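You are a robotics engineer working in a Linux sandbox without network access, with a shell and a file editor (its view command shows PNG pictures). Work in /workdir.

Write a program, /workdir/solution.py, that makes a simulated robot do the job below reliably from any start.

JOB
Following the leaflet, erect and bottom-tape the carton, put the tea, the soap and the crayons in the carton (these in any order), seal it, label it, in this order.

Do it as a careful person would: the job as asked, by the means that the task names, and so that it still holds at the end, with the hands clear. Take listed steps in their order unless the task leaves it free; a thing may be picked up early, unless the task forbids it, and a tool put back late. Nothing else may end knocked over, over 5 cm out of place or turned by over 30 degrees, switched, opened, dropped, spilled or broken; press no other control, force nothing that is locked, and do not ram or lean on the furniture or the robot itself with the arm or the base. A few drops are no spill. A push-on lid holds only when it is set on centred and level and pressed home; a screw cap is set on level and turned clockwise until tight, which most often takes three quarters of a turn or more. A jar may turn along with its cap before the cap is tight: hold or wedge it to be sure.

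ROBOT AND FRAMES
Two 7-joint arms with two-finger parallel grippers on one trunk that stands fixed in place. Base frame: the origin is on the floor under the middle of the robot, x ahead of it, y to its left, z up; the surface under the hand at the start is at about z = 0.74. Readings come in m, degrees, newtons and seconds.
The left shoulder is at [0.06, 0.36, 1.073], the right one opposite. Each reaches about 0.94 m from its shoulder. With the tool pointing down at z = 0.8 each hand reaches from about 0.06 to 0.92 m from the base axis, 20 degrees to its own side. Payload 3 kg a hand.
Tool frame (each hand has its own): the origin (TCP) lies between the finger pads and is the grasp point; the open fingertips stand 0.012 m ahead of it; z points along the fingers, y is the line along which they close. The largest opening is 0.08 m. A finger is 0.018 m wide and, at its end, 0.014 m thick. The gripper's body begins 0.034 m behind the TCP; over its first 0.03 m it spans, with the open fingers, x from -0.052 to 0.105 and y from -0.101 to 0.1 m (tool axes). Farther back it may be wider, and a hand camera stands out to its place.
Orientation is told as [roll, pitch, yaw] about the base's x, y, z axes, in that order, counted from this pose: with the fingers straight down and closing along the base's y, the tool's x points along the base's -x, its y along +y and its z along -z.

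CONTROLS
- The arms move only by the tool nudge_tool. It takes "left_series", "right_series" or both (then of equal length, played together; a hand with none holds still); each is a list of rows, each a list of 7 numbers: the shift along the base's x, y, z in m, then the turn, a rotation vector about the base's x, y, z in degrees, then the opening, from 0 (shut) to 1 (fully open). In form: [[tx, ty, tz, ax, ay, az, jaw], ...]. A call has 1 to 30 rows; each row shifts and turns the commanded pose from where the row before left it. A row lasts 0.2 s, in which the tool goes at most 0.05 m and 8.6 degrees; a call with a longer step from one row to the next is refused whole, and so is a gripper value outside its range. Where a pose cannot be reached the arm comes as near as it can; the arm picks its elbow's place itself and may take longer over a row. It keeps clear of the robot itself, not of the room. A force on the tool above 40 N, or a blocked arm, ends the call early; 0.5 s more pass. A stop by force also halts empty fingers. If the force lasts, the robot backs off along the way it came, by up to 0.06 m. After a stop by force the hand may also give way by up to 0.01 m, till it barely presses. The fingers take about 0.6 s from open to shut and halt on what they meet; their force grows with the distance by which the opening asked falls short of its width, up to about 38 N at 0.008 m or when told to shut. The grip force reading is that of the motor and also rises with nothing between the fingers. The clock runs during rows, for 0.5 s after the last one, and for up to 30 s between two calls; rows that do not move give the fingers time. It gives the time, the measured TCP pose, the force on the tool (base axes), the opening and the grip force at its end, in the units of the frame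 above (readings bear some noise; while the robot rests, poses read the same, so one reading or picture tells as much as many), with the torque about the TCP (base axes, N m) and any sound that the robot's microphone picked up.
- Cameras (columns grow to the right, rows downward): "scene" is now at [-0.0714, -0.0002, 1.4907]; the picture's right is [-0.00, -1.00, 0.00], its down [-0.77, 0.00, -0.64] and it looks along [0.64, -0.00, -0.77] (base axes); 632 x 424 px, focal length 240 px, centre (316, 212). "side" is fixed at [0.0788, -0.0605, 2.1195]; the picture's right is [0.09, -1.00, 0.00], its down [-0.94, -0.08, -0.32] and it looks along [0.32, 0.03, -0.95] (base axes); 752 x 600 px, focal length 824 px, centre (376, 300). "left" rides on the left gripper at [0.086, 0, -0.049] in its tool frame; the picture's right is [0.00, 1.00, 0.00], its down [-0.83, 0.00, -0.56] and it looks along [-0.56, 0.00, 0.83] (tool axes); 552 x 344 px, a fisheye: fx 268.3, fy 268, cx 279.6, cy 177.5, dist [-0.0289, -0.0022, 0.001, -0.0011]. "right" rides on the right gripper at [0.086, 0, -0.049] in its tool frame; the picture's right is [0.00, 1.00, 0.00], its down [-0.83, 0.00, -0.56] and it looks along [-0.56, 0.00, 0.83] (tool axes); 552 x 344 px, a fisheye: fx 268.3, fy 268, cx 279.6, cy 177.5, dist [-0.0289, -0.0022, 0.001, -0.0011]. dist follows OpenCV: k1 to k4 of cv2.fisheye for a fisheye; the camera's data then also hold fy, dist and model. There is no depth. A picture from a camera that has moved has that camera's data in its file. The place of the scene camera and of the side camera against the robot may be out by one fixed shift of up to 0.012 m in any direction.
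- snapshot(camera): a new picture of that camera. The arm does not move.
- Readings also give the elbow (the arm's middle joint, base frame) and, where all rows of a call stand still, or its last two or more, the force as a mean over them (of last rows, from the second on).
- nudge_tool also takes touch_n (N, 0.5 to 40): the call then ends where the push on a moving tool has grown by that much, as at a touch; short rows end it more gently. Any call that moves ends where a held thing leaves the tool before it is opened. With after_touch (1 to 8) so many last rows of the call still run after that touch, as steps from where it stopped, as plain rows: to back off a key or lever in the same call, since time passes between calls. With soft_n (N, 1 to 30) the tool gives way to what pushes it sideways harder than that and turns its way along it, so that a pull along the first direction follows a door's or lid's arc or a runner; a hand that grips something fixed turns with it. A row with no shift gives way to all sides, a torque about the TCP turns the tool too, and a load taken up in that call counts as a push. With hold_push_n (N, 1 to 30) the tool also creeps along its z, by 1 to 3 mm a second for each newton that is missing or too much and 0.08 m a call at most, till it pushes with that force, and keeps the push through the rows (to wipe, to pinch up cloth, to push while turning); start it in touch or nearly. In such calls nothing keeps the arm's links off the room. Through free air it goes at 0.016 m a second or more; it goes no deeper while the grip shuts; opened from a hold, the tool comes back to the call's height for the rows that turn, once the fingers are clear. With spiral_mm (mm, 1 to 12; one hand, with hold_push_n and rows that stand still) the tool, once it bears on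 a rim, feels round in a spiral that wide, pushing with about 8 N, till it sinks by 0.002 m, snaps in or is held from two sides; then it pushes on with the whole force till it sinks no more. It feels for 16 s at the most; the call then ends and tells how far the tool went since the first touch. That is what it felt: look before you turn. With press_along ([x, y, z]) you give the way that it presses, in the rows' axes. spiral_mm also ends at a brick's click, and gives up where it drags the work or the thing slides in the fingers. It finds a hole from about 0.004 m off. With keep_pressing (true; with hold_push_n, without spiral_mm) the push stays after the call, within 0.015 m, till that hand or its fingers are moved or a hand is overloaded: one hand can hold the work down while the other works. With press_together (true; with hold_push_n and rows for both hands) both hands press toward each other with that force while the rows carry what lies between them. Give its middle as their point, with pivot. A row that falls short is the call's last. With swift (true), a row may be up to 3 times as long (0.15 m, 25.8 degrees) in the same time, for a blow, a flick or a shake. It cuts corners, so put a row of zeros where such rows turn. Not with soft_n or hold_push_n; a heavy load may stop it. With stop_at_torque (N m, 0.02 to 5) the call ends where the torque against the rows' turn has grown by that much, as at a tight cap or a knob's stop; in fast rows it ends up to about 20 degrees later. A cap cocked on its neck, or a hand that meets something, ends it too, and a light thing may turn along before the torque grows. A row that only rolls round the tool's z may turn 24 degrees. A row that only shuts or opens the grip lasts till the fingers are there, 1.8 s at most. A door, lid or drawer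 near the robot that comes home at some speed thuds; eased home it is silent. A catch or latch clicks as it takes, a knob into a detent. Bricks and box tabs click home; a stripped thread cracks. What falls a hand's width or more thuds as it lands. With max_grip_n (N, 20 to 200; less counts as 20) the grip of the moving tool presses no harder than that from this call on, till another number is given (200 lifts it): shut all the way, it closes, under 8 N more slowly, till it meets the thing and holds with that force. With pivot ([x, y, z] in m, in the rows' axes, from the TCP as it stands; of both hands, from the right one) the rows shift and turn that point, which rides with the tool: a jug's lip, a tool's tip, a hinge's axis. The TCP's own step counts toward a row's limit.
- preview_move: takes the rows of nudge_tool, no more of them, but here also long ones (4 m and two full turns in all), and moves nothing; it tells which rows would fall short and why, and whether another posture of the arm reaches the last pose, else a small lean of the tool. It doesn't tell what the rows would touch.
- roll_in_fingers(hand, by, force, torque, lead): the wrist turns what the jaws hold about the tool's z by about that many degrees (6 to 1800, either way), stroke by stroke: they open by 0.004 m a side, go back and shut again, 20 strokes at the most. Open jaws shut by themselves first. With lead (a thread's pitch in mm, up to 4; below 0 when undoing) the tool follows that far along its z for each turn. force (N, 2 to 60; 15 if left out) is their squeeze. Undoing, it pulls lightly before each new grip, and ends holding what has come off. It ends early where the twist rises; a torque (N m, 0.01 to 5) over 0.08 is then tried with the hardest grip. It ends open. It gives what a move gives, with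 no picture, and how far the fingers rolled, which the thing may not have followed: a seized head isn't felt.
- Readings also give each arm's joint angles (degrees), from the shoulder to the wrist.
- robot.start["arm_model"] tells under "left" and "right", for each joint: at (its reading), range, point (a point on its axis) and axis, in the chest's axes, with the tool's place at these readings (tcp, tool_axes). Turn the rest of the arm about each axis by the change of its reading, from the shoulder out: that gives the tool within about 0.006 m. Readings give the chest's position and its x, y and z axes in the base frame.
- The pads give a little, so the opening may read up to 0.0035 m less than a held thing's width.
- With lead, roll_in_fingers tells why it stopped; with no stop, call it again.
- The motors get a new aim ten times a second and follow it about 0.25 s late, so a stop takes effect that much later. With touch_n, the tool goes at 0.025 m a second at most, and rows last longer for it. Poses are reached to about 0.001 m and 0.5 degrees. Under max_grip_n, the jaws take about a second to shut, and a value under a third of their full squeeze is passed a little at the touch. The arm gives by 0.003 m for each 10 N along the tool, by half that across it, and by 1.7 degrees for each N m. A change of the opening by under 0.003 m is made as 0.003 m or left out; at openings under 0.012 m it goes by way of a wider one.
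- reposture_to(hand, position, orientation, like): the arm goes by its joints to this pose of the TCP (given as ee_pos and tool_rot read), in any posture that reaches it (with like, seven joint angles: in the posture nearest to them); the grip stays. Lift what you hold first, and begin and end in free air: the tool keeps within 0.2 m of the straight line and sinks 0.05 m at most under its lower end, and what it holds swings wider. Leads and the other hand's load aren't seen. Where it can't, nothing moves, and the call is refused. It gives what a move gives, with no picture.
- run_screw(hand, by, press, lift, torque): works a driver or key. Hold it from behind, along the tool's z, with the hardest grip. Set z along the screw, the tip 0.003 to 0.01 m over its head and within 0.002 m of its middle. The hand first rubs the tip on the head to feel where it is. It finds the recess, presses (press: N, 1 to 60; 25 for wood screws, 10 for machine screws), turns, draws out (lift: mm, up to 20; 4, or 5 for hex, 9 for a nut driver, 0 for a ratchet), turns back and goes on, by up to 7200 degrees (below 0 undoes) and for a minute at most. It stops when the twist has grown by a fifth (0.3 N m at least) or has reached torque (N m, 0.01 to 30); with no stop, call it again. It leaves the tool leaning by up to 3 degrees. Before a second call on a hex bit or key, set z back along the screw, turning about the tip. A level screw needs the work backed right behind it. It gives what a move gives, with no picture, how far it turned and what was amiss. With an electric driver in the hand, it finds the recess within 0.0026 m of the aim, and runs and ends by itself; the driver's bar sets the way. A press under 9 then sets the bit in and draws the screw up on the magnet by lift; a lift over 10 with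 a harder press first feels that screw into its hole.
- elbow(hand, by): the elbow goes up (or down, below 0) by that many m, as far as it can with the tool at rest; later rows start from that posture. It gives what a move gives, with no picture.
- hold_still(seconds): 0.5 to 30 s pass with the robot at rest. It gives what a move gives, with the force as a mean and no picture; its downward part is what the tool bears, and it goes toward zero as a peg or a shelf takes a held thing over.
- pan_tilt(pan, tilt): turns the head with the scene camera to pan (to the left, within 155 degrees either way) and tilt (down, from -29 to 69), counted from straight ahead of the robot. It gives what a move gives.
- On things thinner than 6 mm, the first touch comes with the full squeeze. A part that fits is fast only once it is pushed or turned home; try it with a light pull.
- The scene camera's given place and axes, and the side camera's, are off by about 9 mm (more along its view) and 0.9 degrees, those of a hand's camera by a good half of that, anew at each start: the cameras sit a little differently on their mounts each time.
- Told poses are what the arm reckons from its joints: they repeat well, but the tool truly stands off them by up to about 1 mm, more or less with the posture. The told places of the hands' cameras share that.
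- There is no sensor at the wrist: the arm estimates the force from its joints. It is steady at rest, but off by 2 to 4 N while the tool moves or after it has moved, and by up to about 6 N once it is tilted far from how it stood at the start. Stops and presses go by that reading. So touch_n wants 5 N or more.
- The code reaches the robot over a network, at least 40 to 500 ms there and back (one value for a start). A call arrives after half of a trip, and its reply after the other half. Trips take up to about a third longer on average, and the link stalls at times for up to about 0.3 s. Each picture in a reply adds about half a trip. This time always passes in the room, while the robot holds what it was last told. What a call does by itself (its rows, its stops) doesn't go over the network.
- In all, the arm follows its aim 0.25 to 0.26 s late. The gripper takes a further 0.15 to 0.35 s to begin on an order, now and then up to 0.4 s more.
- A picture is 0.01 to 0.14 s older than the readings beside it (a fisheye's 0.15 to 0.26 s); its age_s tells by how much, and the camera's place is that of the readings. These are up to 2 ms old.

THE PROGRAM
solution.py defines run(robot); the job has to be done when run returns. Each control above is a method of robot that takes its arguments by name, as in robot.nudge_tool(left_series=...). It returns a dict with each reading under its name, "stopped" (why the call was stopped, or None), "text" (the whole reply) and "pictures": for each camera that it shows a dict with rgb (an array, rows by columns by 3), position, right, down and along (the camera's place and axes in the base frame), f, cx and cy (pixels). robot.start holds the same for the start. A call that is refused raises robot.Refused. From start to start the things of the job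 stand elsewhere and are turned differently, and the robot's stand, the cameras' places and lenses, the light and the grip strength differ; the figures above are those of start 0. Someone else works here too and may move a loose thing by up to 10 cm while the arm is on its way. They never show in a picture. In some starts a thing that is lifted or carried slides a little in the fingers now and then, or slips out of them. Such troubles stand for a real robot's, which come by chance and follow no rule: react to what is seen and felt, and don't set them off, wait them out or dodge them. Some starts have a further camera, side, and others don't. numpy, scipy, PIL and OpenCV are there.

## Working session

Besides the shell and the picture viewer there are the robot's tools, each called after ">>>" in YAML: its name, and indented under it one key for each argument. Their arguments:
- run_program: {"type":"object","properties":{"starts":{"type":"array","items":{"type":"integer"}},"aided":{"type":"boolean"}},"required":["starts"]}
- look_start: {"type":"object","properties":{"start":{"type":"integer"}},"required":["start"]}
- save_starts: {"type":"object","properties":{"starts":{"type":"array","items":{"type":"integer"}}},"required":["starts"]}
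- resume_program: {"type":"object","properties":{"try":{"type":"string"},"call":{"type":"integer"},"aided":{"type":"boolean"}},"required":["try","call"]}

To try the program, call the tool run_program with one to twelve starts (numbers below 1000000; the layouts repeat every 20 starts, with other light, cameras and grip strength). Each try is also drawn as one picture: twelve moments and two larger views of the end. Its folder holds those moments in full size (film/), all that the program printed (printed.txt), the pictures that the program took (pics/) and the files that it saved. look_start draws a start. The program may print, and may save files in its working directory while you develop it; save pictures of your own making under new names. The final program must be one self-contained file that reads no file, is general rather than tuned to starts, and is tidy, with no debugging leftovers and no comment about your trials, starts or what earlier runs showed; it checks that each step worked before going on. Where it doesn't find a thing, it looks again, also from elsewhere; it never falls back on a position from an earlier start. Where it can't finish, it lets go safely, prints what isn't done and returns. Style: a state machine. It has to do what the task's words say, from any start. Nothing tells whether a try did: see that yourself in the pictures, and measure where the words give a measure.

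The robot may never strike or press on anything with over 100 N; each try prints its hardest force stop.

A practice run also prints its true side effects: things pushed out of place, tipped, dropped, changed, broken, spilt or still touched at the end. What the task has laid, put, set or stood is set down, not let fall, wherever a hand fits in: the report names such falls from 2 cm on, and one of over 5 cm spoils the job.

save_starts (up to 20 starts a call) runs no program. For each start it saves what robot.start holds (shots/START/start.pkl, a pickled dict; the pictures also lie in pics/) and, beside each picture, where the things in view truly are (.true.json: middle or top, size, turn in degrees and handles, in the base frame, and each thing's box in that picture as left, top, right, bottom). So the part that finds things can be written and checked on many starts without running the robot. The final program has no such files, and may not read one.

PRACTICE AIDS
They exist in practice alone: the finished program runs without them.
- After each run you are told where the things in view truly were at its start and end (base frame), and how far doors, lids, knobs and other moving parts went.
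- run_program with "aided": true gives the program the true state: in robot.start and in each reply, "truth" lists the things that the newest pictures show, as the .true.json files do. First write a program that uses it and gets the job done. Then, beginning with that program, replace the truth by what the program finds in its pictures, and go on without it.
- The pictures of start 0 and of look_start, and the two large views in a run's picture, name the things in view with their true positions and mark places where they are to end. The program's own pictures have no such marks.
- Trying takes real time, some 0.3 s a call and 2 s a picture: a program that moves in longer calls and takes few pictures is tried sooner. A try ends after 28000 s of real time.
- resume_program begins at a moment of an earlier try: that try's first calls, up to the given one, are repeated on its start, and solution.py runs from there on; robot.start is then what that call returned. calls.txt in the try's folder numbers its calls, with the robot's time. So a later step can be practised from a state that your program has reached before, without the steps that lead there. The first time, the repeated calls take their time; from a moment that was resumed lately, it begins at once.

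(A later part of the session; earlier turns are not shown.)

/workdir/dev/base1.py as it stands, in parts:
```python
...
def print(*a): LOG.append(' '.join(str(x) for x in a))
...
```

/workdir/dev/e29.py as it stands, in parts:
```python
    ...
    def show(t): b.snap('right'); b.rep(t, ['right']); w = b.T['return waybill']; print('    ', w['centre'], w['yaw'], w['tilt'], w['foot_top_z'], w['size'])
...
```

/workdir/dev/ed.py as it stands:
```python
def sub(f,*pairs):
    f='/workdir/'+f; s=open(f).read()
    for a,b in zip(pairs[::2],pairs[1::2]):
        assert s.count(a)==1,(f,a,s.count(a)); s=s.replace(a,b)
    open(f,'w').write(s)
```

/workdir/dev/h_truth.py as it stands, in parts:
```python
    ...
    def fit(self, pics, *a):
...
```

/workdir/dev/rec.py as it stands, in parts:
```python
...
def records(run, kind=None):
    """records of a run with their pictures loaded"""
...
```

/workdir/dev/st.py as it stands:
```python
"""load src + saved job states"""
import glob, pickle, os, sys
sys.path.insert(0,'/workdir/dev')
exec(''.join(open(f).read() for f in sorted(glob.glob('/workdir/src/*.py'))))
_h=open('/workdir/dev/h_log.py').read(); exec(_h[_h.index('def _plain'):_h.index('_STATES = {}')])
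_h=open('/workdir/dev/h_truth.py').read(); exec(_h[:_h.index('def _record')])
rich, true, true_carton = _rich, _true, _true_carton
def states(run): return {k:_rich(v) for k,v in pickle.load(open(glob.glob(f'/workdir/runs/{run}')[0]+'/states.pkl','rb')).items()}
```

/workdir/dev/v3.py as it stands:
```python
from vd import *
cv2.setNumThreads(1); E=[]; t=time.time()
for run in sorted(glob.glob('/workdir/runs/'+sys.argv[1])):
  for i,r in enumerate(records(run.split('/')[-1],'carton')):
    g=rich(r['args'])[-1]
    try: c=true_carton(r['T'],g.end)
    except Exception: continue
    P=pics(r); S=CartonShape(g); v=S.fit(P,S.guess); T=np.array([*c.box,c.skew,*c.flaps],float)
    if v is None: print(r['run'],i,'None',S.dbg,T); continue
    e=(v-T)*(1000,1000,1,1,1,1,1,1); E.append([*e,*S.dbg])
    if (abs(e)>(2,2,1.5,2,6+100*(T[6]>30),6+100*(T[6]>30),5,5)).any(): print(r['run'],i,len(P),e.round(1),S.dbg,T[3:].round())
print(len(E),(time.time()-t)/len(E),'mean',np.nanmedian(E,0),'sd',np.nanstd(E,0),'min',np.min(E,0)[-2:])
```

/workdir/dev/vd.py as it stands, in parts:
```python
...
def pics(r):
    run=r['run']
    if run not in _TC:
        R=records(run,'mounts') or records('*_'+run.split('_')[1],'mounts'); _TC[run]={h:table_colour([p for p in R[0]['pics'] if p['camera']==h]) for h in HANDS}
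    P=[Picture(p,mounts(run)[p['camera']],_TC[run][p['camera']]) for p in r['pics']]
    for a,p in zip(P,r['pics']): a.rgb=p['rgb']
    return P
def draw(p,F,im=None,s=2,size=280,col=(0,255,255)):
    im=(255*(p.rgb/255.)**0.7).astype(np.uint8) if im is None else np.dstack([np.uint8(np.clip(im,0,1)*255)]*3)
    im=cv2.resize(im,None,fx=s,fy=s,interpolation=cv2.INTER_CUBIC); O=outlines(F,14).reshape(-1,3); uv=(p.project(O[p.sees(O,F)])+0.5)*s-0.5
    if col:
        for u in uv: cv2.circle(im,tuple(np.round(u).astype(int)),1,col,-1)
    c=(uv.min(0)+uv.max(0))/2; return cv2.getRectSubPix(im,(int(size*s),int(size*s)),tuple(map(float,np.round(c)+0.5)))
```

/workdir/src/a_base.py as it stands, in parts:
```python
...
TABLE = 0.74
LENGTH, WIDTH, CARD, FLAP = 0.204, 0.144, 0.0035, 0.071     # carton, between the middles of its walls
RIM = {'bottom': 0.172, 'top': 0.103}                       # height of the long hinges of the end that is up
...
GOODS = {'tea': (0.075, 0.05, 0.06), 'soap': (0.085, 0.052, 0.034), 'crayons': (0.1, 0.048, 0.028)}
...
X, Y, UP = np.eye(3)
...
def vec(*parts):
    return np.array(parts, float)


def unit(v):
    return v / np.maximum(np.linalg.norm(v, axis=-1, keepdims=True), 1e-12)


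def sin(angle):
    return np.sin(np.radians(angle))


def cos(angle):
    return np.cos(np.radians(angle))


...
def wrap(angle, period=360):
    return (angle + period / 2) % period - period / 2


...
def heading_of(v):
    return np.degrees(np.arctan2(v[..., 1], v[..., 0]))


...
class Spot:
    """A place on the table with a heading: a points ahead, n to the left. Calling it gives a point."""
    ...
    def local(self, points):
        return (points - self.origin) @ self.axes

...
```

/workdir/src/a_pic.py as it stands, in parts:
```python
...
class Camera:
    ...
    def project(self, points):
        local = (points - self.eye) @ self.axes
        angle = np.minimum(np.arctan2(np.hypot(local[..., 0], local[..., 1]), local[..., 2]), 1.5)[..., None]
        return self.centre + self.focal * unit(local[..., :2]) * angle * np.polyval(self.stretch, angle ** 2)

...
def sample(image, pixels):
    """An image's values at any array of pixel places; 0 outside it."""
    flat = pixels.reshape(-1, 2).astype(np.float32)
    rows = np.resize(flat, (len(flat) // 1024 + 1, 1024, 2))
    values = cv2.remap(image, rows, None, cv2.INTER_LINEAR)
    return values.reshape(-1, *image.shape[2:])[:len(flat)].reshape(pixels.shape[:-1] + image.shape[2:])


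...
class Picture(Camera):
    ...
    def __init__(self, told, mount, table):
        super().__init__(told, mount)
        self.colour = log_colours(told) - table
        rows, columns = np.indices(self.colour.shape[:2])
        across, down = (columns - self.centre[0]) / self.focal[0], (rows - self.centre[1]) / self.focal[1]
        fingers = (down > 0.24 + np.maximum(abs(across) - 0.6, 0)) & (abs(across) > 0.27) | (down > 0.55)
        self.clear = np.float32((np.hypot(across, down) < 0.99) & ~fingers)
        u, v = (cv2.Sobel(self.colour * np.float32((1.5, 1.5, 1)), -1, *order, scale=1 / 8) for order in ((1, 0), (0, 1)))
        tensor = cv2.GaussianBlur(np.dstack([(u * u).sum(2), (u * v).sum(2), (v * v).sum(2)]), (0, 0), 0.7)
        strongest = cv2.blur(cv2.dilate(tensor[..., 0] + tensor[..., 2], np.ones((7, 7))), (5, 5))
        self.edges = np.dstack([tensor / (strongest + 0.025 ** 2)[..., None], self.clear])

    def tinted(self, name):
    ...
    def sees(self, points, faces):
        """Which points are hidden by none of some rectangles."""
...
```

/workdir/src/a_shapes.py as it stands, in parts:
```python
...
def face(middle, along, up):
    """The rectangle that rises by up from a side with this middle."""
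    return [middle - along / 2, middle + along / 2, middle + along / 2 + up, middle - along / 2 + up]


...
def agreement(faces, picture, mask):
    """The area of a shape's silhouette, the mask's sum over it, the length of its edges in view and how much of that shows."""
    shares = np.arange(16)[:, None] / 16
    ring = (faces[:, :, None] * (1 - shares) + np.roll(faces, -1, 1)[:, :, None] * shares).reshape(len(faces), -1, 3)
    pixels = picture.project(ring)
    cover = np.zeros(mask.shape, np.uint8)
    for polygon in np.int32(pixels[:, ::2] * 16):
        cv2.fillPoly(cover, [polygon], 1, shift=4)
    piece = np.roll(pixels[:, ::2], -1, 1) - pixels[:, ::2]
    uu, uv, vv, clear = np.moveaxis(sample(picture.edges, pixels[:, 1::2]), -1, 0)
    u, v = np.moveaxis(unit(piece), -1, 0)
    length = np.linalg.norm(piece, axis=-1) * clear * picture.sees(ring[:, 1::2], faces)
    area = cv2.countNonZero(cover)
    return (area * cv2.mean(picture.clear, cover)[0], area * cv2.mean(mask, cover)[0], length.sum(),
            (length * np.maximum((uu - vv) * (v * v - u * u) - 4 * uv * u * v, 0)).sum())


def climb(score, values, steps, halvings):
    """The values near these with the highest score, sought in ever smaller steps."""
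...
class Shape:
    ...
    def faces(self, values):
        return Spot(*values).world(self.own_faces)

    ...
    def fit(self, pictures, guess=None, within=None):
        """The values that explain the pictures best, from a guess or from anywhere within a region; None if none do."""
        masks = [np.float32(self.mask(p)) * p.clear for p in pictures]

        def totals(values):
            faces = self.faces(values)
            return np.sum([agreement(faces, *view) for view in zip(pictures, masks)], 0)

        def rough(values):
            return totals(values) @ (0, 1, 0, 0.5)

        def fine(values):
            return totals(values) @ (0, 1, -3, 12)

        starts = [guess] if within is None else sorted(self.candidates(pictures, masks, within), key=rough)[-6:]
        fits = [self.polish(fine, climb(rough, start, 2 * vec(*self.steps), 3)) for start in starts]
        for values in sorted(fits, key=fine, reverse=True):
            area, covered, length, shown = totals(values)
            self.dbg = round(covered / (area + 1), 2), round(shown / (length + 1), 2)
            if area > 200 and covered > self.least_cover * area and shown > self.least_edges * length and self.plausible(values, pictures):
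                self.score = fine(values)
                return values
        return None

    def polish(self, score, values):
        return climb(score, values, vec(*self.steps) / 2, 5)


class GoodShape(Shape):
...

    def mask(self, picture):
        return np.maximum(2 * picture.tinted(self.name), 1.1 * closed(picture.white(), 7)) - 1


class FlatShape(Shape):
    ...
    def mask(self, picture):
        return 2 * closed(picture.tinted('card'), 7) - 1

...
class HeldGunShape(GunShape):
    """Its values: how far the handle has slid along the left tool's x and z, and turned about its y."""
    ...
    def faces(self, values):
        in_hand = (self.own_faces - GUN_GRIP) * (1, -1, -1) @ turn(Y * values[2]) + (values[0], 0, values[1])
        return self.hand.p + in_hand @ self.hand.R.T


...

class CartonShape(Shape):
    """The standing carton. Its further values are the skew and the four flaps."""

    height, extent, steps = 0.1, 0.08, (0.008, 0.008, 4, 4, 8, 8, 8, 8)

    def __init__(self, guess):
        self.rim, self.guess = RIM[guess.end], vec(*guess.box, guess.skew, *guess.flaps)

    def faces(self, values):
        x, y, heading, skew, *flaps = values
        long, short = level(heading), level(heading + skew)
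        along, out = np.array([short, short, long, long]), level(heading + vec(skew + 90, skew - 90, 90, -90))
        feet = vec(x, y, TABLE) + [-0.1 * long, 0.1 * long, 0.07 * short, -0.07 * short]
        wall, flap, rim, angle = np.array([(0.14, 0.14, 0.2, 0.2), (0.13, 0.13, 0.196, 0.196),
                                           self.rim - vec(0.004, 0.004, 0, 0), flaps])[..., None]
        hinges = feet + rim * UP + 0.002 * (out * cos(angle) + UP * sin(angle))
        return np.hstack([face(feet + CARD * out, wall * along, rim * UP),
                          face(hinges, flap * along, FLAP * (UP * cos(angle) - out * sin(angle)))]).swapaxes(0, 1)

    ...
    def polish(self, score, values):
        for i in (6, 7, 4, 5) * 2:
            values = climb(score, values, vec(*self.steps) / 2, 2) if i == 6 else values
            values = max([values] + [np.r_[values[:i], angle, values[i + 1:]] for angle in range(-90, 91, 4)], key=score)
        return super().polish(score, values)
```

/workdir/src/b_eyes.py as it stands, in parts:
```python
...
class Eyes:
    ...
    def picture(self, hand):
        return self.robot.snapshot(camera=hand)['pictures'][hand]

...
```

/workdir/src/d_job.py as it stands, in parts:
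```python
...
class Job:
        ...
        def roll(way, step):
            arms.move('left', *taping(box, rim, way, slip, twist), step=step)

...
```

```bash
cd /workdir/dev; python3 - <<'E'
from ed import sub
sub('src/a_pic.py',"""        u, v = (cv2.Sobel(self.colour * np.float32((1.5, 1.5, 1)), -1, *order, scale=1 / 8) for order in ((1, 0), (0, 1)))
        tensor = cv2.GaussianBlur(np.dstack([(u * u).sum(2), (u * v).sum(2), (v * v).sum(2)]), (0, 0), 0.7)
        strongest = cv2.blur(cv2.dilate(tensor[..., 0] + tensor[..., 2], np.ones((7, 7))), (5, 5))
        self.edges = np.dstack([tensor / (strongest + 0.025 ** 2)[..., None], self.clear])
""","""        smooth = cv2.GaussianBlur(self.colour * np.float32((1.5, 1.5, 1)), (0, 0), 0.8)
        slope = ((cv2.Sobel(smooth, -1, 1, 0) + 1j * cv2.Sobel(smooth, -1, 0, 1)) ** 2).sum(2) / 64
        slope /= np.sqrt(abs(slope)) + 1e-9                     # its angle is twice that of an edge's normal
        slope = cv2.GaussianBlur(np.dstack([slope.real, slope.imag]), (0, 0), 1.0)
        strongest = cv2.blur(cv2.dilate(np.linalg.norm(slope, axis=2), np.ones((7, 7))), (5, 5))
        self.edges = np.dstack([slope / np.hypot(strongest, 0.012)[..., None], self.clear])
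""")
sub('src/a_shapes.py',"""    uu, uv, vv, clear = np.moveaxis(sample(picture.edges, pixels[:, 1::2]), -1, 0)
    u, v = np.moveaxis(unit(piece), -1, 0)
    length = np.linalg.norm(piece, axis=-1) * clear * picture.sees(ring[:, 1::2], faces)
    area = cv2.countNonZero(cover)
    return (area * cv2.mean(picture.clear, cover)[0], area * cv2.mean(mask, cover)[0], length.sum(),
            (length * np.maximum((uu - vv) * (v * v - u * u) - 4 * uv * u * v, 0)).sum())
""","""    real, imaginary, clear = np.moveaxis(sample(picture.edges, pixels[:, 1::2]), -1, 0)
    shown = np.maximum(-real * cos(2 * heading_of(piece)) - imaginary * sin(2 * heading_of(piece)), 0) ** 2
    length = np.linalg.norm(piece, axis=-1) * clear * picture.sees(ring[:, 1::2], faces)
    area = cv2.countNonZero(cover)
    return area * cv2.mean(picture.clear, cover)[0], area * cv2.mean(mask, cover)[0], length.sum(), (length * shown).sum()
""",
"climb(rough, start, 2 * vec(*self.steps), 3)","climb(rough, start, 2 * vec(*self.steps) * (np.arange(len(start)) < 4), 3)",
"round(covered / (area + 1), 2), round(shown / (length + 1), 2)","round(float(covered / (area + 1)), 2), round(float(shown / (length + 1)), 2)",
"(0.008, 0.008, 4, 4, 8, 8, 8, 8)","(0.008, 0.008, 4, 4, 0, 0, 0, 0)",
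"""        for i in (6, 7, 4, 5) * 2:
            values = climb(score, values, vec(*self.steps) / 2, 2) if i == 6 else values
            values = max([values] + [np.r_[values[:i], angle, values[i + 1:]] for angle in range(-90, 91, 4)], key=score)
        return super().polish(score, values)
""","""        if min(values[4:]) == 90:
            return super().polish(score, values)
        for _ in range(2):
            values = climb(score, values, vec(*self.steps) / 2, 2)
            for i in 6, 7, 4, 5:
                covered = max(values[6:]) > 25
                angles = range(-90, 70, 4) if i > 5 else [88] if covered else range(-30, 70, 4)
                values = max((np.r_[values[:i], angle, values[i + 1:]] for angle in angles), key=score)
        return climb(score, values, vec(0.004, 0.004, 2, 2, 0, 0, 4, 4) + vec(0, 0, 0, 0, 4, 4, 0, 0) * (not covered), 4)
""",
"""[(0.14, 0.14, 0.2, 0.2), (0.13, 0.13, 0.196, 0.196),
                                           self.rim - vec(0.004, 0.004, 0, 0), flaps]""","""[D[[0,0,1,1]], D[[2,2,3,3]],
                                           self.rim - D[[4,4,5,5]], flaps]""","0.002 * (out * cos","D[9] * out + D[6] * (out * cos","feet + CARD * out, wall * along, rim * UP","feet + D[7] * out + D[10] * UP, wall * along, (rim - D[10]) * UP","FLAP * (UP","D[8] * (UP",
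"class CartonShape","D = vec(0.14, 0.2, 0.13, 0.196, 0.004, 0, 0.002, 0.0035, 0.071, 0, 0)\nclass CartonShape")
E
cat > v4.py <<'E'
from vd import *
cv2.setNumThreads(1); C=[]
for r in records('064_start2[0148]','carton'):
    g=rich(r['args'])[-1]; c=true_carton(r['T'],g.end)
    if None not in c.flaps and g.end==sys.argv[1] and len(C)<36: C.append((CartonShape(c),[(p,np.float32(CartonShape(c).mask(p))) for p in pics(r)]))
def sc(D):
    st.D=D; t=np.sum([agreement(S.faces(S.guess),*v) for S,V in C for v in V],0); return t[3]/t[2]
print(sc(st.D)); D=climb(sc,st.D.copy(),np.full(11,0.002),3); print(D*1000,sc(D))
E
export OMP_NUM_THREADS=1; python3 v4.py top > /tmp/f1 & python3 v4.py bottom > /tmp/f2; wait; cat /tmp/f1 /tmp/f2
```

```text
0.372655168212625
[140.  207.5 136.  194.    0.5  -2.5   0.    1.5  70.    2.    0.5] 0.4929682035114405
0.42246509583160724
[139.  199.5 134.5 194.5   2.   -2.   -0.5   3.   71.    1.5   3. ] 0.48307176058983387
```

```bash
cd /workdir/dev; python3 - <<'E'
from ed import sub
s=open('/workdir/src/a_shapes.py').read(); a=s.index("        feet = vec(x, y, TABLE)"); b=s.index("    def mask(self, picture):\n        card =")
s=s[:a]+'''        feet = vec(x, y, TABLE + 0.001) + [-0.1 * long, 0.1 * long, 0.07 * short, -0.07 * short] + 0.002 * out
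        wall, flap, height, angle = np.array([(0.14, 0.14, 0.205, 0.205), (0.135, 0.135, 0.194, 0.194),
                                              self.rim + 0.001 - vec(CARD, CARD, 0, 0), flaps])[..., None]
        return np.hstack([face(feet, wall * along, height * UP),
                          face(feet + height * UP, flap * along, FLAP * (UP * cos(angle) - out * sin(angle)))]).swapaxes(0, 1)

'''+s[b:]
import re; s=re.sub(r'D = vec\(0.14.*\n','',s); open('/workdir/src/a_shapes.py','w').write(s)
sub('dev/v3.py',"    P=pics(r);","    if i==0: g=g._replace(flaps=(0,0,0,-27))\n    P=pics(r);","(2,2,1.5,2,","(2.3,2.3,1.5,2,")
E
export OMP_NUM_THREADS=1; python3 v3.py '064_start2[0-8]' > /tmp/f1 & (python3 v3.py '064_start3*'; python3 v3.py '062*') > /tmp/f2; wait; cat /tmp/f1 /tmp/f2
```

```text
064_start20 7 1 [-1.  -0.5  0.  -0.5 -0.6 -0.6 -0.2 -5.9] (0.92, 0.6) [88. 89. 89. 53. 52.]
064_start20 10 2 [ 0.5 -1.  -0.5  0.  86.1  0.9 -0.7  0.4] (0.91, 0.48) [ 93.  -1.   0. -68. -68.]
064_start21 0 2 [-2.3  0.1  0.3  0.4  2.5 -0.5 -1.6 -0.6] (0.92, 0.48) [ 47.   0.   0.   0. -28.]
064_start21 4 2 [-1.3  1.2 -0.  -0.2 -0.1  0.   1.7 14.6] (0.89, 0.54) [ 87.  54.   0. -40. -45.]
064_start21 10 2 [-1.   0.5  0.  -0.2 90.7  0.6 -1.4  2.1] (0.88, 0.48) [ 93.  -1.   0. -68. -69.]
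064_start22 3 2 [ 0.   1.3 -0.  -0.8 -1.   0.   1.5  7.8] (0.88, 0.52) [ 88.   0.   0. -39. -45.]
064_start24 0 2 [-1.8 -0.4  0.3  0.1  1.5 -0.5 20.9 -0.7] (0.91, 0.47) [ 37.   0.   0.   0. -27.]
064_start24 4 2 [ 0.1  1.4 -0.1 -0.5  0.5  0.5 -0.9 11. ] (0.89, 0.56) [ 87.  54.   0. -40. -45.]
064_start24 10 2 [ 0.1  0.5 -0.4  0.2 86.9  1.5 -1.5  0.5] (0.9, 0.51) [ 93.  -1.  -0. -68. -68.]
064_start26 3 2 [ 0.8  0.2  0.3  0.5 -0.5  1.  -0.7  5.6] (0.85, 0.5) [ 87.   0.   0. -40. -45.]
064_start26 4 2 [-0.1  0.7 -0.2  0.5  0.2  0.5 -0.2  6.5] (0.86, 0.55) [ 88.  54.   0. -40. -44.]
064_start28 3 2 [-0.   0.9 -0.4 -0.3  0.5  0.5 -1.4  6.9] (0.9, 0.52) [ 86.  -0.   0. -40. -44.]
064_start28 10 2 [ 0.7  2.  -0.2 -0.5 -0.4  0.8 -0.3 53.7] (0.87, 0.49) [ 92.  -1.   0. -68. -68.]
89 0.49946376179041485 mean [-0.05  0.63  0.   -0.15  0.    0.1  -0.3   0.3   0.91  0.52] sd [ 0.8   0.76  0.32  0.38 15.88  0.81  2.52  6.19  0.06  0.06] min [0.58 0.4 ]
064_start31 8 1 [-0.5  1.   1.  -0.8 -0.6 -0.6  0.8 -5.3] (0.91, 0.55) [88. 89. 89. 53. 52.]
064_start31 11 2 [ 0.   0.5  0.   0.  86.7  0.3 -0.7  1.2] (0.8, 0.5) [ 93.  -1.  -1. -68. -68.]
064_start33 3 2 [-0.1  0.2 -0.3  0.1  2.   1.   1.9 10.7] (0.86, 0.51) [ 88.   0.   0. -40. -45.]
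064_start33 7 1 [-3.   0.   0.  -1.5 -0.5 -0.5 -0.3 -9.8] (0.89, 0.63) [88. 88. 88. 53. 52.]
064_start33 10 2 [ 0.1 -0.3 -0.5 -0.2 87.4  1.9 -1.4  1.2] (0.86, 0.5) [ 93.  -1.   0. -68. -67.]
064_start35 0 2 [-2.4 -0.5  0.1 -0.4 -1.   0.5 13.9  0.4] (0.91, 0.46) [ 37.   0.   0.   0. -27.]
42 0.5382545448484874 mean [-0.23  0.14 -0.03 -0.09  0.    0.15 -0.3   0.65  0.9   0.51] sd [ 0.78  0.69  0.35  0.44 18.59  1.09  2.42  2.62  0.06  0.05] min [0.71 0.41]
062_start0 10 2 [ 0.6 -0.3 -0.2  0.  87.   2.  -1.7 -0.5] (0.88, 0.48) [ 93.  -1.  -0. -68. -68.]
062_start17 1 2 [-3.   0.6 -0.  -1.7 -1.   0.   0.4 -0.1] (0.91, 0.46) [ 94.   0.   0.   0. -28.]
062_start17 4 2 [-1.7  0.6  0.2 -0.8  2.   0.   0.3 11.5] (0.82, 0.5) [ 85.   0.  -0. -38. -44.]
062_start17 8 1 [-1.5  0.5  0.3 -1.  -0.6 -0.6  0.1 -5.8] (0.9, 0.53) [87. 89. 89. 53. 52.]
062_start6 0 2 [-2.5 -0.1  0.9 -0.5  0.5 -1.  14.4 -3.1] (0.89, 0.49) [ 37.   0.   0.   0. -28.]
062_start6 3 2 [ 1.2  2.4 -0.7  0.8  0.   0.   4.7 -2.1] (0.92, 0.38) [ 86.   0.   0.   0. -30.]
062_start6 8 2 [ 1.7  0.5  0.4 -0.3 -1.1 -0.1  1.7 -8.6] (0.9, 0.39) [ 80.  -1.  -0.  -1. -34.]
062_start6 9 2 [ 1.   0.6 -0.3  0.6 -1.6  0.4  1.2 -8.5] (0.9, 0.38) [ 78.  -1.  -0.  -2. -34.]
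062_start6 10 2 [ 1.   0.4  0.1  0.4 -1.2 -0.1  1.7 -8.7] (0.9, 0.39) [ 79.   0.  -0.  -2. -34.]
062_start6 11 2 [ 0.7  1.   0.   0.5 -1.  -0.1  0.8 -8.6] (0.9, 0.38) [ 79.   1.  -0.  -2. -34.]
39 0.5136957046313163 mean [-0.28  0.34 -0.    0.   -0.4   0.   -0.1  -0.5   0.9   0.48] sd [ 1.12  0.94  0.36  0.63 13.81  0.82  2.72  3.5   0.05  0.06] min [0.72 0.38]
```

```bash
cd /workdir/dev; cat > v5.py <<'E'
from vd import *
ims=[]
for a in sys.argv[1:]:
    run,i=a.split(':'); r=records(run,'carton')[int(i)]; g=rich(r['args'])[-1]; P=pics(r); S=CartonShape(g); S.least_edges=S.least_cover=-1; v=S.fit(P,S.guess); F=S.faces(v)
    c=true_carton(r['T'],g.end); T=np.array([*c.box,c.skew,*c.flaps],float); T=np.where(np.isnan(T),v,T)
    for w in v,T: print(w,[np.round(agreement(S.faces(w),p,np.float32(S.mask(p))*p.clear)) for p in P])
    for p in P: ims+=[draw(p,F,s=1.3,size=290),draw(p,F,np.hypot(p.edges[...,0],p.edges[...,1])**2,s=1.3,size=290,col=None)]
cam.show(ims,4)
E
python3 v5.py 064_start20:10 064_start21:4
```

```text
[  0.45  -0.04  -0.22  92.8   85.5    1.   -68.5  -67.5 ] [array([22805., 20575.,  2004.,   902.]), array([24132., 22252.,  2043.,  1054.])]
[  0.45  -0.04   0.28  92.8   -0.6    0.1  -67.8  -67.9 ] [array([20915., 18689.,  2020.,   954.]), array([22608., 20465.,  2010.,  1069.])]Traceback (most recent call last):
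  File "/workdir/dev/v5.py", line 7, in <module>
    for p in P: ims+=[draw(p,F,s=1.3,size=290),draw(p,F,np.hypot(p.edges[...,0],p.edges[...,1])**2,s=1.3,size=290,col=None)]
                      ~~~~^^^^^^^^^^^^^^^^^^^^
  File "/workdir/dev/vd.py", line 20, in draw
    im=cv2.resize(im,None,fx=s,fy=s,interpolation=cv2.INTER_CUBIC); O=outlines(F,14).reshape(-1,3); uv=(p.project(O[p.sees(O,F)])+0.5)*s-0.5
                                                                      ^^^^^^^^
NameError: name 'outlines' is not defined
```

View /tmp/a.png

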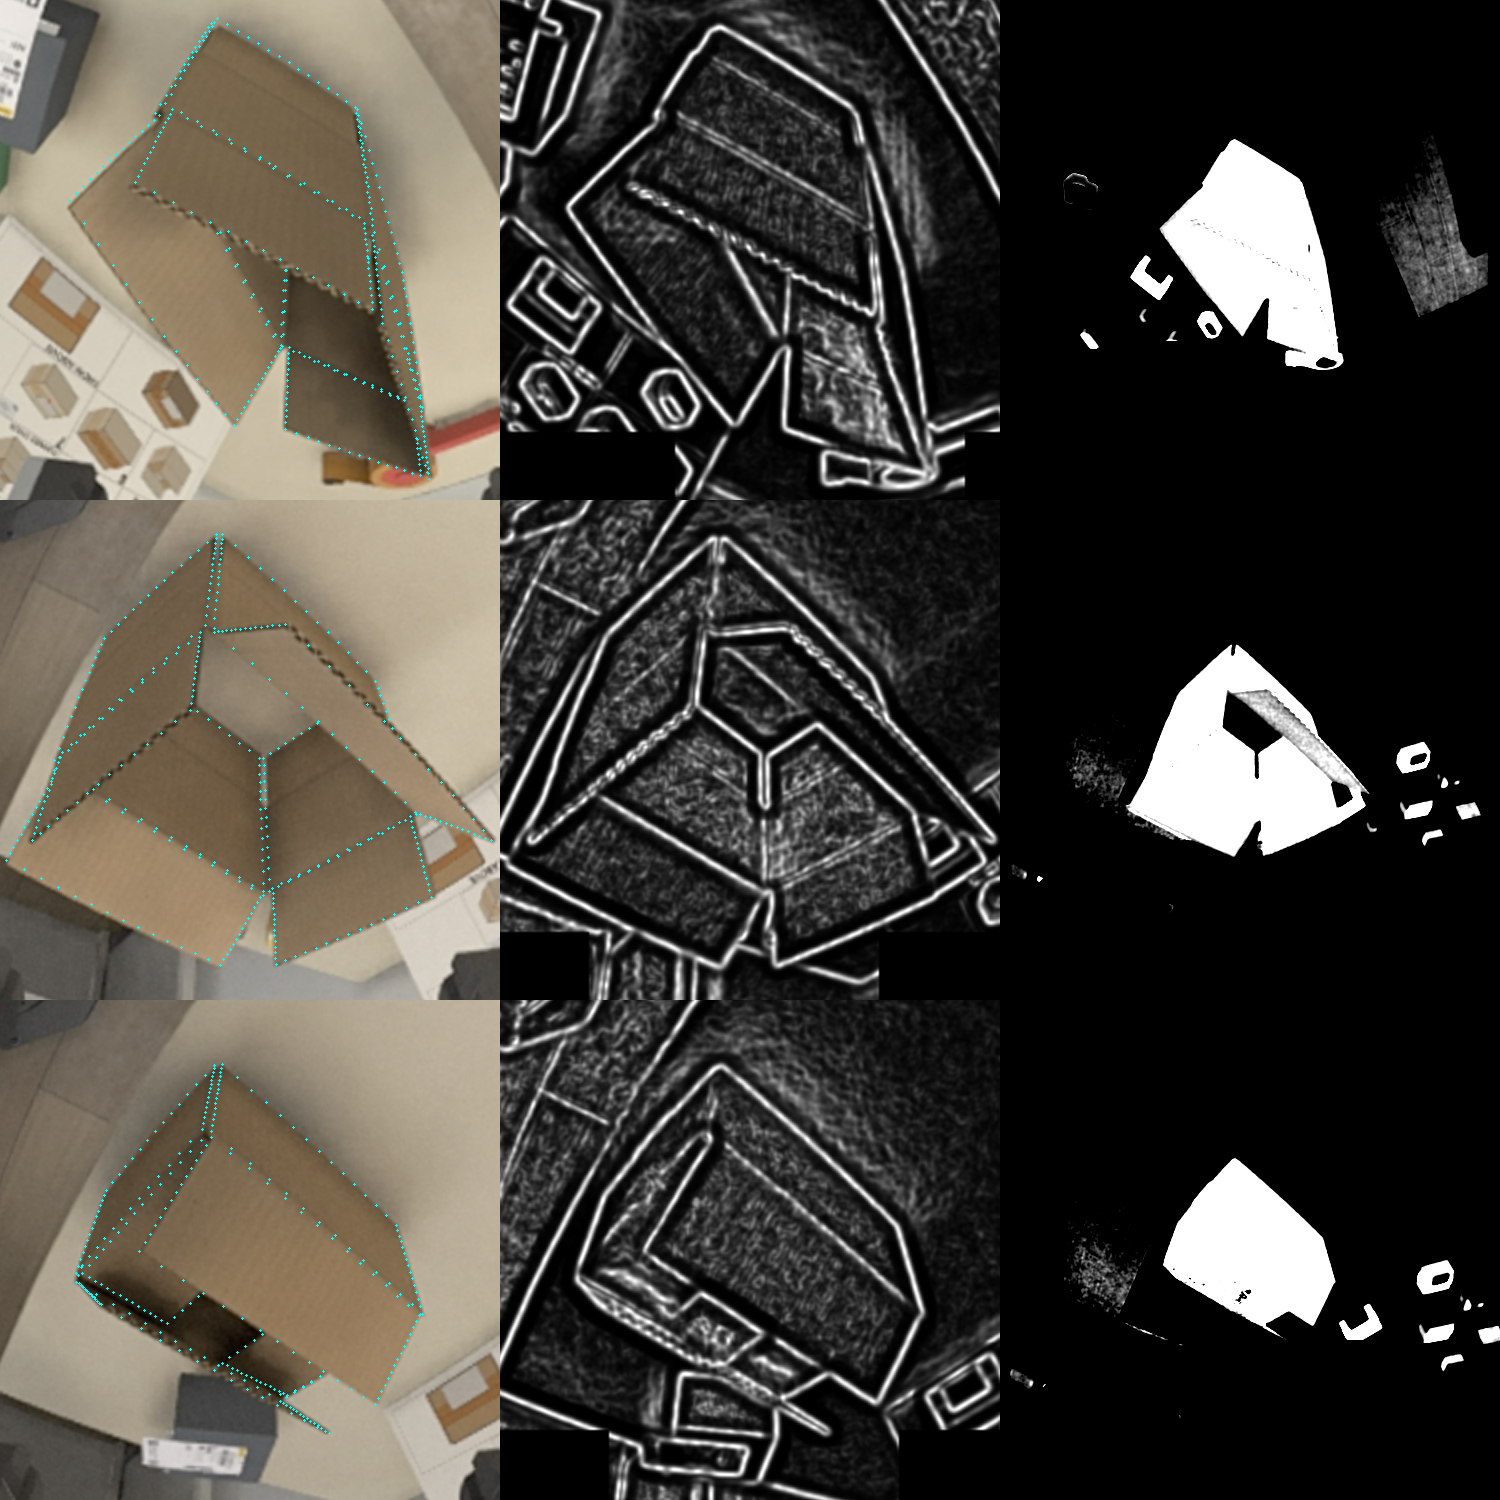

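```bash
cd /workdir/dev; python3 - <<'E'
from ed import sub
sub('src/a_shapes.py',"""        return np.hstack([face(feet, wall * along, height * UP),
                          face(feet + height * UP, flap * along, FLAP * (UP * cos(angle) - out * sin(angle)))]).swapaxes(0, 1)
""","""        sides = np.hstack([face(feet, wall * along, height * UP),
                           face(feet + height * UP, flap * along, FLAP * (UP * cos(angle) - out * sin(angle)))]).swapaxes(0, 1)
        return sides if self.end == 'bottom' else np.vstack([sides, [face(feet[0], WIDTH * short, LENGTH * long)]])
""","self.rim + 0.001","RIM[self.end] + 0.001","self.rim, self.guess = RIM[guess.end],","self.end, self.guess = guess.end,",
"""    length = np.linalg.norm(piece, axis=-1) * clear * picture.sees(ring[:, 1::2], faces)
""","""    length = np.linalg.norm(piece, axis=-1)
    breadth = 2 * abs((pixels[:, 1::2, 0] * piece[..., 1]).sum(1)) / length.sum(1)      # the edges of a face seen edge-on count once
    length *= clear * picture.sees(ring[:, 1::2], faces) * np.interp(breadth, (2, 6), (0.5, 1))[:, None]
""",
"""            return super().polish(score, values)
""","""            return super().polish(fine, values)

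        def score(trial):
            return fine(trial) - 12 * np.minimum(abs(trial - self.guess)[4:], 20).sum()

""","""    def polish(self, score, values):
        if min""","""    def polish(self, fine, values):
        if min""")
sub('dev/vd.py',"def draw(",'''def outlines(faces, count):
    shares = np.arange(count)[:, None] / count
    return (faces[:, :, None] * (1 - shares) + np.roll(faces, -1, 1)[:, :, None] * shares).reshape(len(faces), -1, 3)
def draw(''')
E
cat > v6.py <<'E'
from vd import *
cv2.setNumThreads(1)
for kind in sys.argv[2:]:
  E=[]; t=time.time()
  for run in sorted(glob.glob('/workdir/runs/'+sys.argv[1])):
   for i,r in enumerate(records(run.split('/')[-1],kind)):
    a=rich(r['args'])
    try: T=np.array(list(true(kind,r['T'],*a)))
    except Exception as e: continue
    P=pics(r); S={'flat':FlatShape,'gun':GunShape,'label':FeederShape,'good':lambda:GoodShape(a[0],GOODS[a[0]]),'slip':lambda:HeldGunShape(a[0])}[kind]()
    v=S.fit(P,np.zeros(3)) if kind=='slip' else S.fit(P,None,lambda q:np.linalg.norm(q[...,:2]-T[:2],axis=-1)<0.3)
    if v is None: print(kind,r['run'],i,'None',S.dbg); continue
    e=np.r_[1000*((v-T)[:2] if kind=='slip' else Spot(*T).local(Spot(*v)())[:2]),wrap(v[2]-T[2],S.period)]; E.append(([*e,*S.dbg],r['run'],i,a[0] if kind=='good' else ''))
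  A=np.array([e[0] for e in E]); m=np.median(A,0); print(kind,len(E),round((time.time()-t)/len(E),1),'median',m,'sd',A.std(0),'min',A.min(0)[-2:])
  for e in [e for e in E if (abs(e[0]-m)[:3]>(2,2,2)).any()][:12]: print('  ',np.array(e[0]),*e[1:])
E
export OMP_NUM_THREADS=1; (python3 v3.py '064*' | tail -12; python3 v6.py '06[24]*' slip label) > /tmp/f1 & python3 v6.py '06[24]*' flat gun good > /tmp/f2; wait; cat /tmp/f1 /tmp/f2
```

```text
064_start21 0 2 [-2.3  0.1  0.6  0.1  2.5 -0.5 -1.6 -0.6] (0.92, 0.47) [ 47.   0.   0.   0. -28.]
064_start22 2 2 [-7.4  2.3  1.3  4.8 11.5 -4.  -0.8 -0.9] (0.9, 0.33) [ 88.   0.   0.  -0. -28.]
064_start33 7 1 [-2.   0.   0.2 -1.2 -0.5 -0.5 -0.3 -7.8] (0.89, 0.63) [88. 88. 88. 53. 52.]
064_start35 0 2 [-2.4  0.  -0.1  0.4  0.5  1.   0.4  0.4] (0.92, 0.44) [ 37.   0.   0.   0. -27.]
131 0.49725318865011664 mean [-0.16  0.5  -0.01 -0.1   0.    0.1  -0.3   0.4   0.9   0.52] sd [0.96 0.75 0.35 0.61 1.28 1.01 1.1  1.4  0.1  0.06] min [0.53 0.33]
slip 16 0.3 median [-24.69   0.05   0.24   0.91   0.62] sd [4.19 0.69 0.53 0.08 0.06] min [0.59 0.47]
   [-10.03  -0.95   0.97   0.59   0.47] 062_start17 0 
   [-21.8   -0.2    0.08   0.88   0.67] 064_start20 0 
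   [-30.8    0.6    0.25   0.97   0.56] 064_start22 0 
   [-26.7    0.    -0.14   0.94   0.7 ] 064_start28 0 
   [-20.05  -1.5    0.27   0.86   0.61] 064_start31 0 
   [-22.62   0.1    0.67   0.83   0.55] 064_start33 0 
label 064_start21 0 None (0.19, 0.16)
label 064_start24 0 None (0.17, 0.13)
label 064_start33 0 None (0.21, 0.41)
flat 31 0.7 median [-1.6  -0.64  0.12  0.93  0.63] sd [1.18 0.7  0.22 0.01 0.03] min [0.91 0.54]
   [3.   0.03 0.17 0.94 0.54] 064_start24 0 
   [-3.85 -1.43  0.04  0.93  0.66] 064_start28 1 
gun 064_start33 0 None (0.25, 0.06)
gun 064_start33 1 None (0.0, 0.0)
gun 064_start33 3 None (0.0, 0.0)
gun 064_start35 1 None (0.0, 0.0)
gun 28 0.4 median [-8.95 -1.39  0.    0.78  0.71] sd [8.84 1.25 0.4  0.07 0.1 ] min [0.54 0.57]
   [-24.08  -1.91  -0.12   0.75   0.58] 062_start0 1 
   [-24.31  -3.08   0.5    0.76   0.6 ] 062_start0 3 
   [-18.05  -0.56  -0.38   0.74   0.65] 062_start17 1 
   [-28.34  -2.01  -0.5    0.8    0.58] 064_start20 1 
   [-27.58  -1.79  -0.31   0.79   0.6 ] 064_start20 3 
   [-7.73 -4.06 -1.    0.86  0.8 ] 064_start21 0 
   [-18.74  -0.1    0.12   0.78   0.63] 064_start21 1 
   [-7.39 -3.74 -0.5   0.89  0.84] 064_start21 2 
   [-15.7   -0.36   0.25   0.73   0.63] 064_start21 3 
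   [-8.06 -3.57  0.44  0.87  0.82] 064_start22 0 
   [-18.9    1.25   0.44   0.82   0.69] 064_start22 1 
   [-19.24  -1.24   0.44   0.79   0.71] 064_start24 1 
good 062_start0 0 None (0.03, 0.27)
good 062_start0 1 None (0.22, 0.56)
good 062_start0 2 None (0.09, 0.35)
good 062_start0 3 None (0.11, 0.28)
good 062_start0 5 None (0.21, 0.37)
good 062_start0 6 None (-0.03, 0.51)
good 062_start0 7 None (-0.31, 0.42)
good 062_start13 0 None (-0.16, 0.24)
good 062_start13 1 None (-0.1, 0.09)
good 062_start17 0 None (0.25, 0.37)
good 062_start17 1 None (0.08, 0.32)
good 062_start17 3 None (0.02, 0.24)
good 062_start17 5 None (0.22, 0.32)
good 062_start17 6 None (0.19, 0.63)
good 064_start20 0 None (-0.07, 0.23)
good 064_start20 3 None (0.13, 0.34)
good 064_start20 4 None (0.03, 0.64)
good 064_start20 6 None (0.14, 0.56)
good 064_start21 0 None (0.17, 0.43)
good 064_start21 1 None (0.06, 0.24)
good 064_start21 2 None (0.02, 0.25)
good 064_start21 3 None (0.16, 0.41)
good 064_start21 5 None (0.21, 0.26)
good 064_start21 9 None (-0.27, 0.23)
good 064_start24 1 None (-0.1, 0.11)
good 064_start24 4 None (0.24, 0.66)
good 064_start24 5 None (-0.1, 0.13)
good 064_start24 6 None (-0.06, 0.45)
good 064_start28 1 None (0.25, 0.41)
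good 064_start28 2 None (0.07, 0.05)
good 064_start28 3 None (0.19, 0.53)
good 064_start28 4 None (0.18, 0.44)
good 064_start28 5 None (0.09, 0.26)
good 064_start28 6 None (0.02, 0.38)
good 064_start28 7 None (0.08, 0.3)
good 064_start28 8 None (0.09, 0.51)
good 064_start28 11 None (-0.3, 0.14)
good 064_start29 1 None (0.22, 0.33)
good 064_start29 3 None (0.17, 0.18)
good 064_start31 1 None (0.06, 0.18)
good 064_start31 5 None (0.12, 0.48)
good 064_start31 8 None (0.02, 0.53)
good 064_start31 9 None (0.07, 0.54)
good 064_start31 10 None (0.0, 0.0)
good 064_start33 1 None (-0.03, 0.16)
good 064_start33 2 None (0.02, 0.29)
good 064_start33 4 None (-0.23, 0.49)
good 064_start33 6 None (0.13, 0.4)
good 064_start33 7 None (0.09, 0.48)
good 064_start33 10 None (0.13, 0.66)
good 064_start35 0 None (0.25, 0.36)
good 064_start35 1 None (0.09, 0.36)
good 064_start35 3 None (0.15, 0.15)
good 064_start37 0 None (0.24, 0.61)
good 064_start37 1 None (0.13, 0.4)
good 064_start37 3 None (0.22, 0.42)
good 064_start37 4 None (0.16, 0.62)
good 064_start39 0 None (-0.08, 0.2)
good 064_start39 1 None (0.15, 0.32)
good 064_start39 3 None (0.19, 0.48)
good 064_start39 8 None (0.12, 0.48)
good 55 0.7 median [ 0.7   0.18 -0.12  0.34  0.52] sd [11.61  1.92  0.66  0.06  0.13] min [0.25 0.3 ]
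   [-13.51  -0.77   0.75   0.28   0.38] 062_start17 2 tea
   [-7.43  0.09 -0.25  0.37  0.49] 062_start17 4 soap
   [20.87 -1.05  0.44  0.45  0.37] 062_start17 7 crayons
   [-13.82   0.63   0.31   0.31   0.38] 064_start20 2 tea
   [ 1.11 -2.08 -3.75  0.27  0.52] 064_start20 5 soap
   [17.06 -0.54  0.    0.31  0.38] 064_start21 4 tea
   [26.   -0.    0.38  0.4   0.34] 064_start21 7 soap
   [-7.5  -0.26 -0.06  0.42  0.54] 064_start21 8 crayons
   [ 3.06  0.8  -0.56  0.33  0.44] 064_start22 0 tea
   [ 3.96  0.78 -0.38  0.26  0.41] 064_start22 1 tea
   [8.31 1.07 0.12 0.39 0.48] 064_start22 2 soap
   [ 8.76  0.74 -0.25  0.26  0.39] 064_start22 3 soap
numpy/_core/fromnumeric.py:3860: RuntimeWarning: Mean of empty slice.
  return _methods._mean(a, axis=axis, dtype=dtype,
numpy/_core/_methods.py:144: RuntimeWarning: invalid value encountered in scalar divide
  ret = ret.dtype.type(ret / rcount)
Traceback (most recent call last):
  File "/workdir/dev/v6.py", line 14, in <module>
    A=np.array([e[0] for e in E]); m=np.median(A,0); print(kind,len(E),round((time.time()-t)/len(E),1),'median',m,'sd',A.std(0),'min',A.min(0)[-2:])
                                                                             ~~~~~~~~~~~~~~~^~~~~~~
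ZeroDivisionError: float division by zero
```

```bash
cd /workdir/dev; sed -i "s/    if v is None: print(kind,r\['run'\],i,'None',S.dbg); continue/    if v is None: N.append((r['run'][-2:],i,S.dbg)); continue/; s/  E=\[\]; t=time.time()/  E=[]; N=[]; t=time.time()/; s/^  A=np.array/  print('None',len(N),N[:8]); A=np.array/" v6.py; cat > v7.py <<'E'
from vd import *
ims=[]
for x in sys.argv[1:]:
    kind,run,i=x.split(':'); r=records(run if '_' in run else '064_start'+run,kind)[int(i)]; a=rich(r['args']); T=np.array(list(true(kind,r['T'],*a))); p=pics(r)[-1]
    S={'flat':FlatShape,'gun':GunShape,'label':FeederShape,'good':lambda:GoodShape(a[0],GOODS[a[0]]),'slip':lambda:HeldGunShape(a[0])}[kind](); F=S.faces(T)
    size=min(np.ptp(p.project(F).reshape(-1,2),axis=0).max()*1.35,450); s=260/size
    ims+=[draw(p,F,s=s,size=size),draw(p,F,(S.mask(p)*p.clear+1)/2,s=s,size=size,col=None)]
cam.show(ims,6)
E
python3 v7.py good:20:0 good:20:2 good:20:4 good:21:7 good:21:9 good:28:11 gun:20:0 gun:20:1 gun:21:0 slip:20:0 label:21:0 label:24:0
```

```text
(no output)
```

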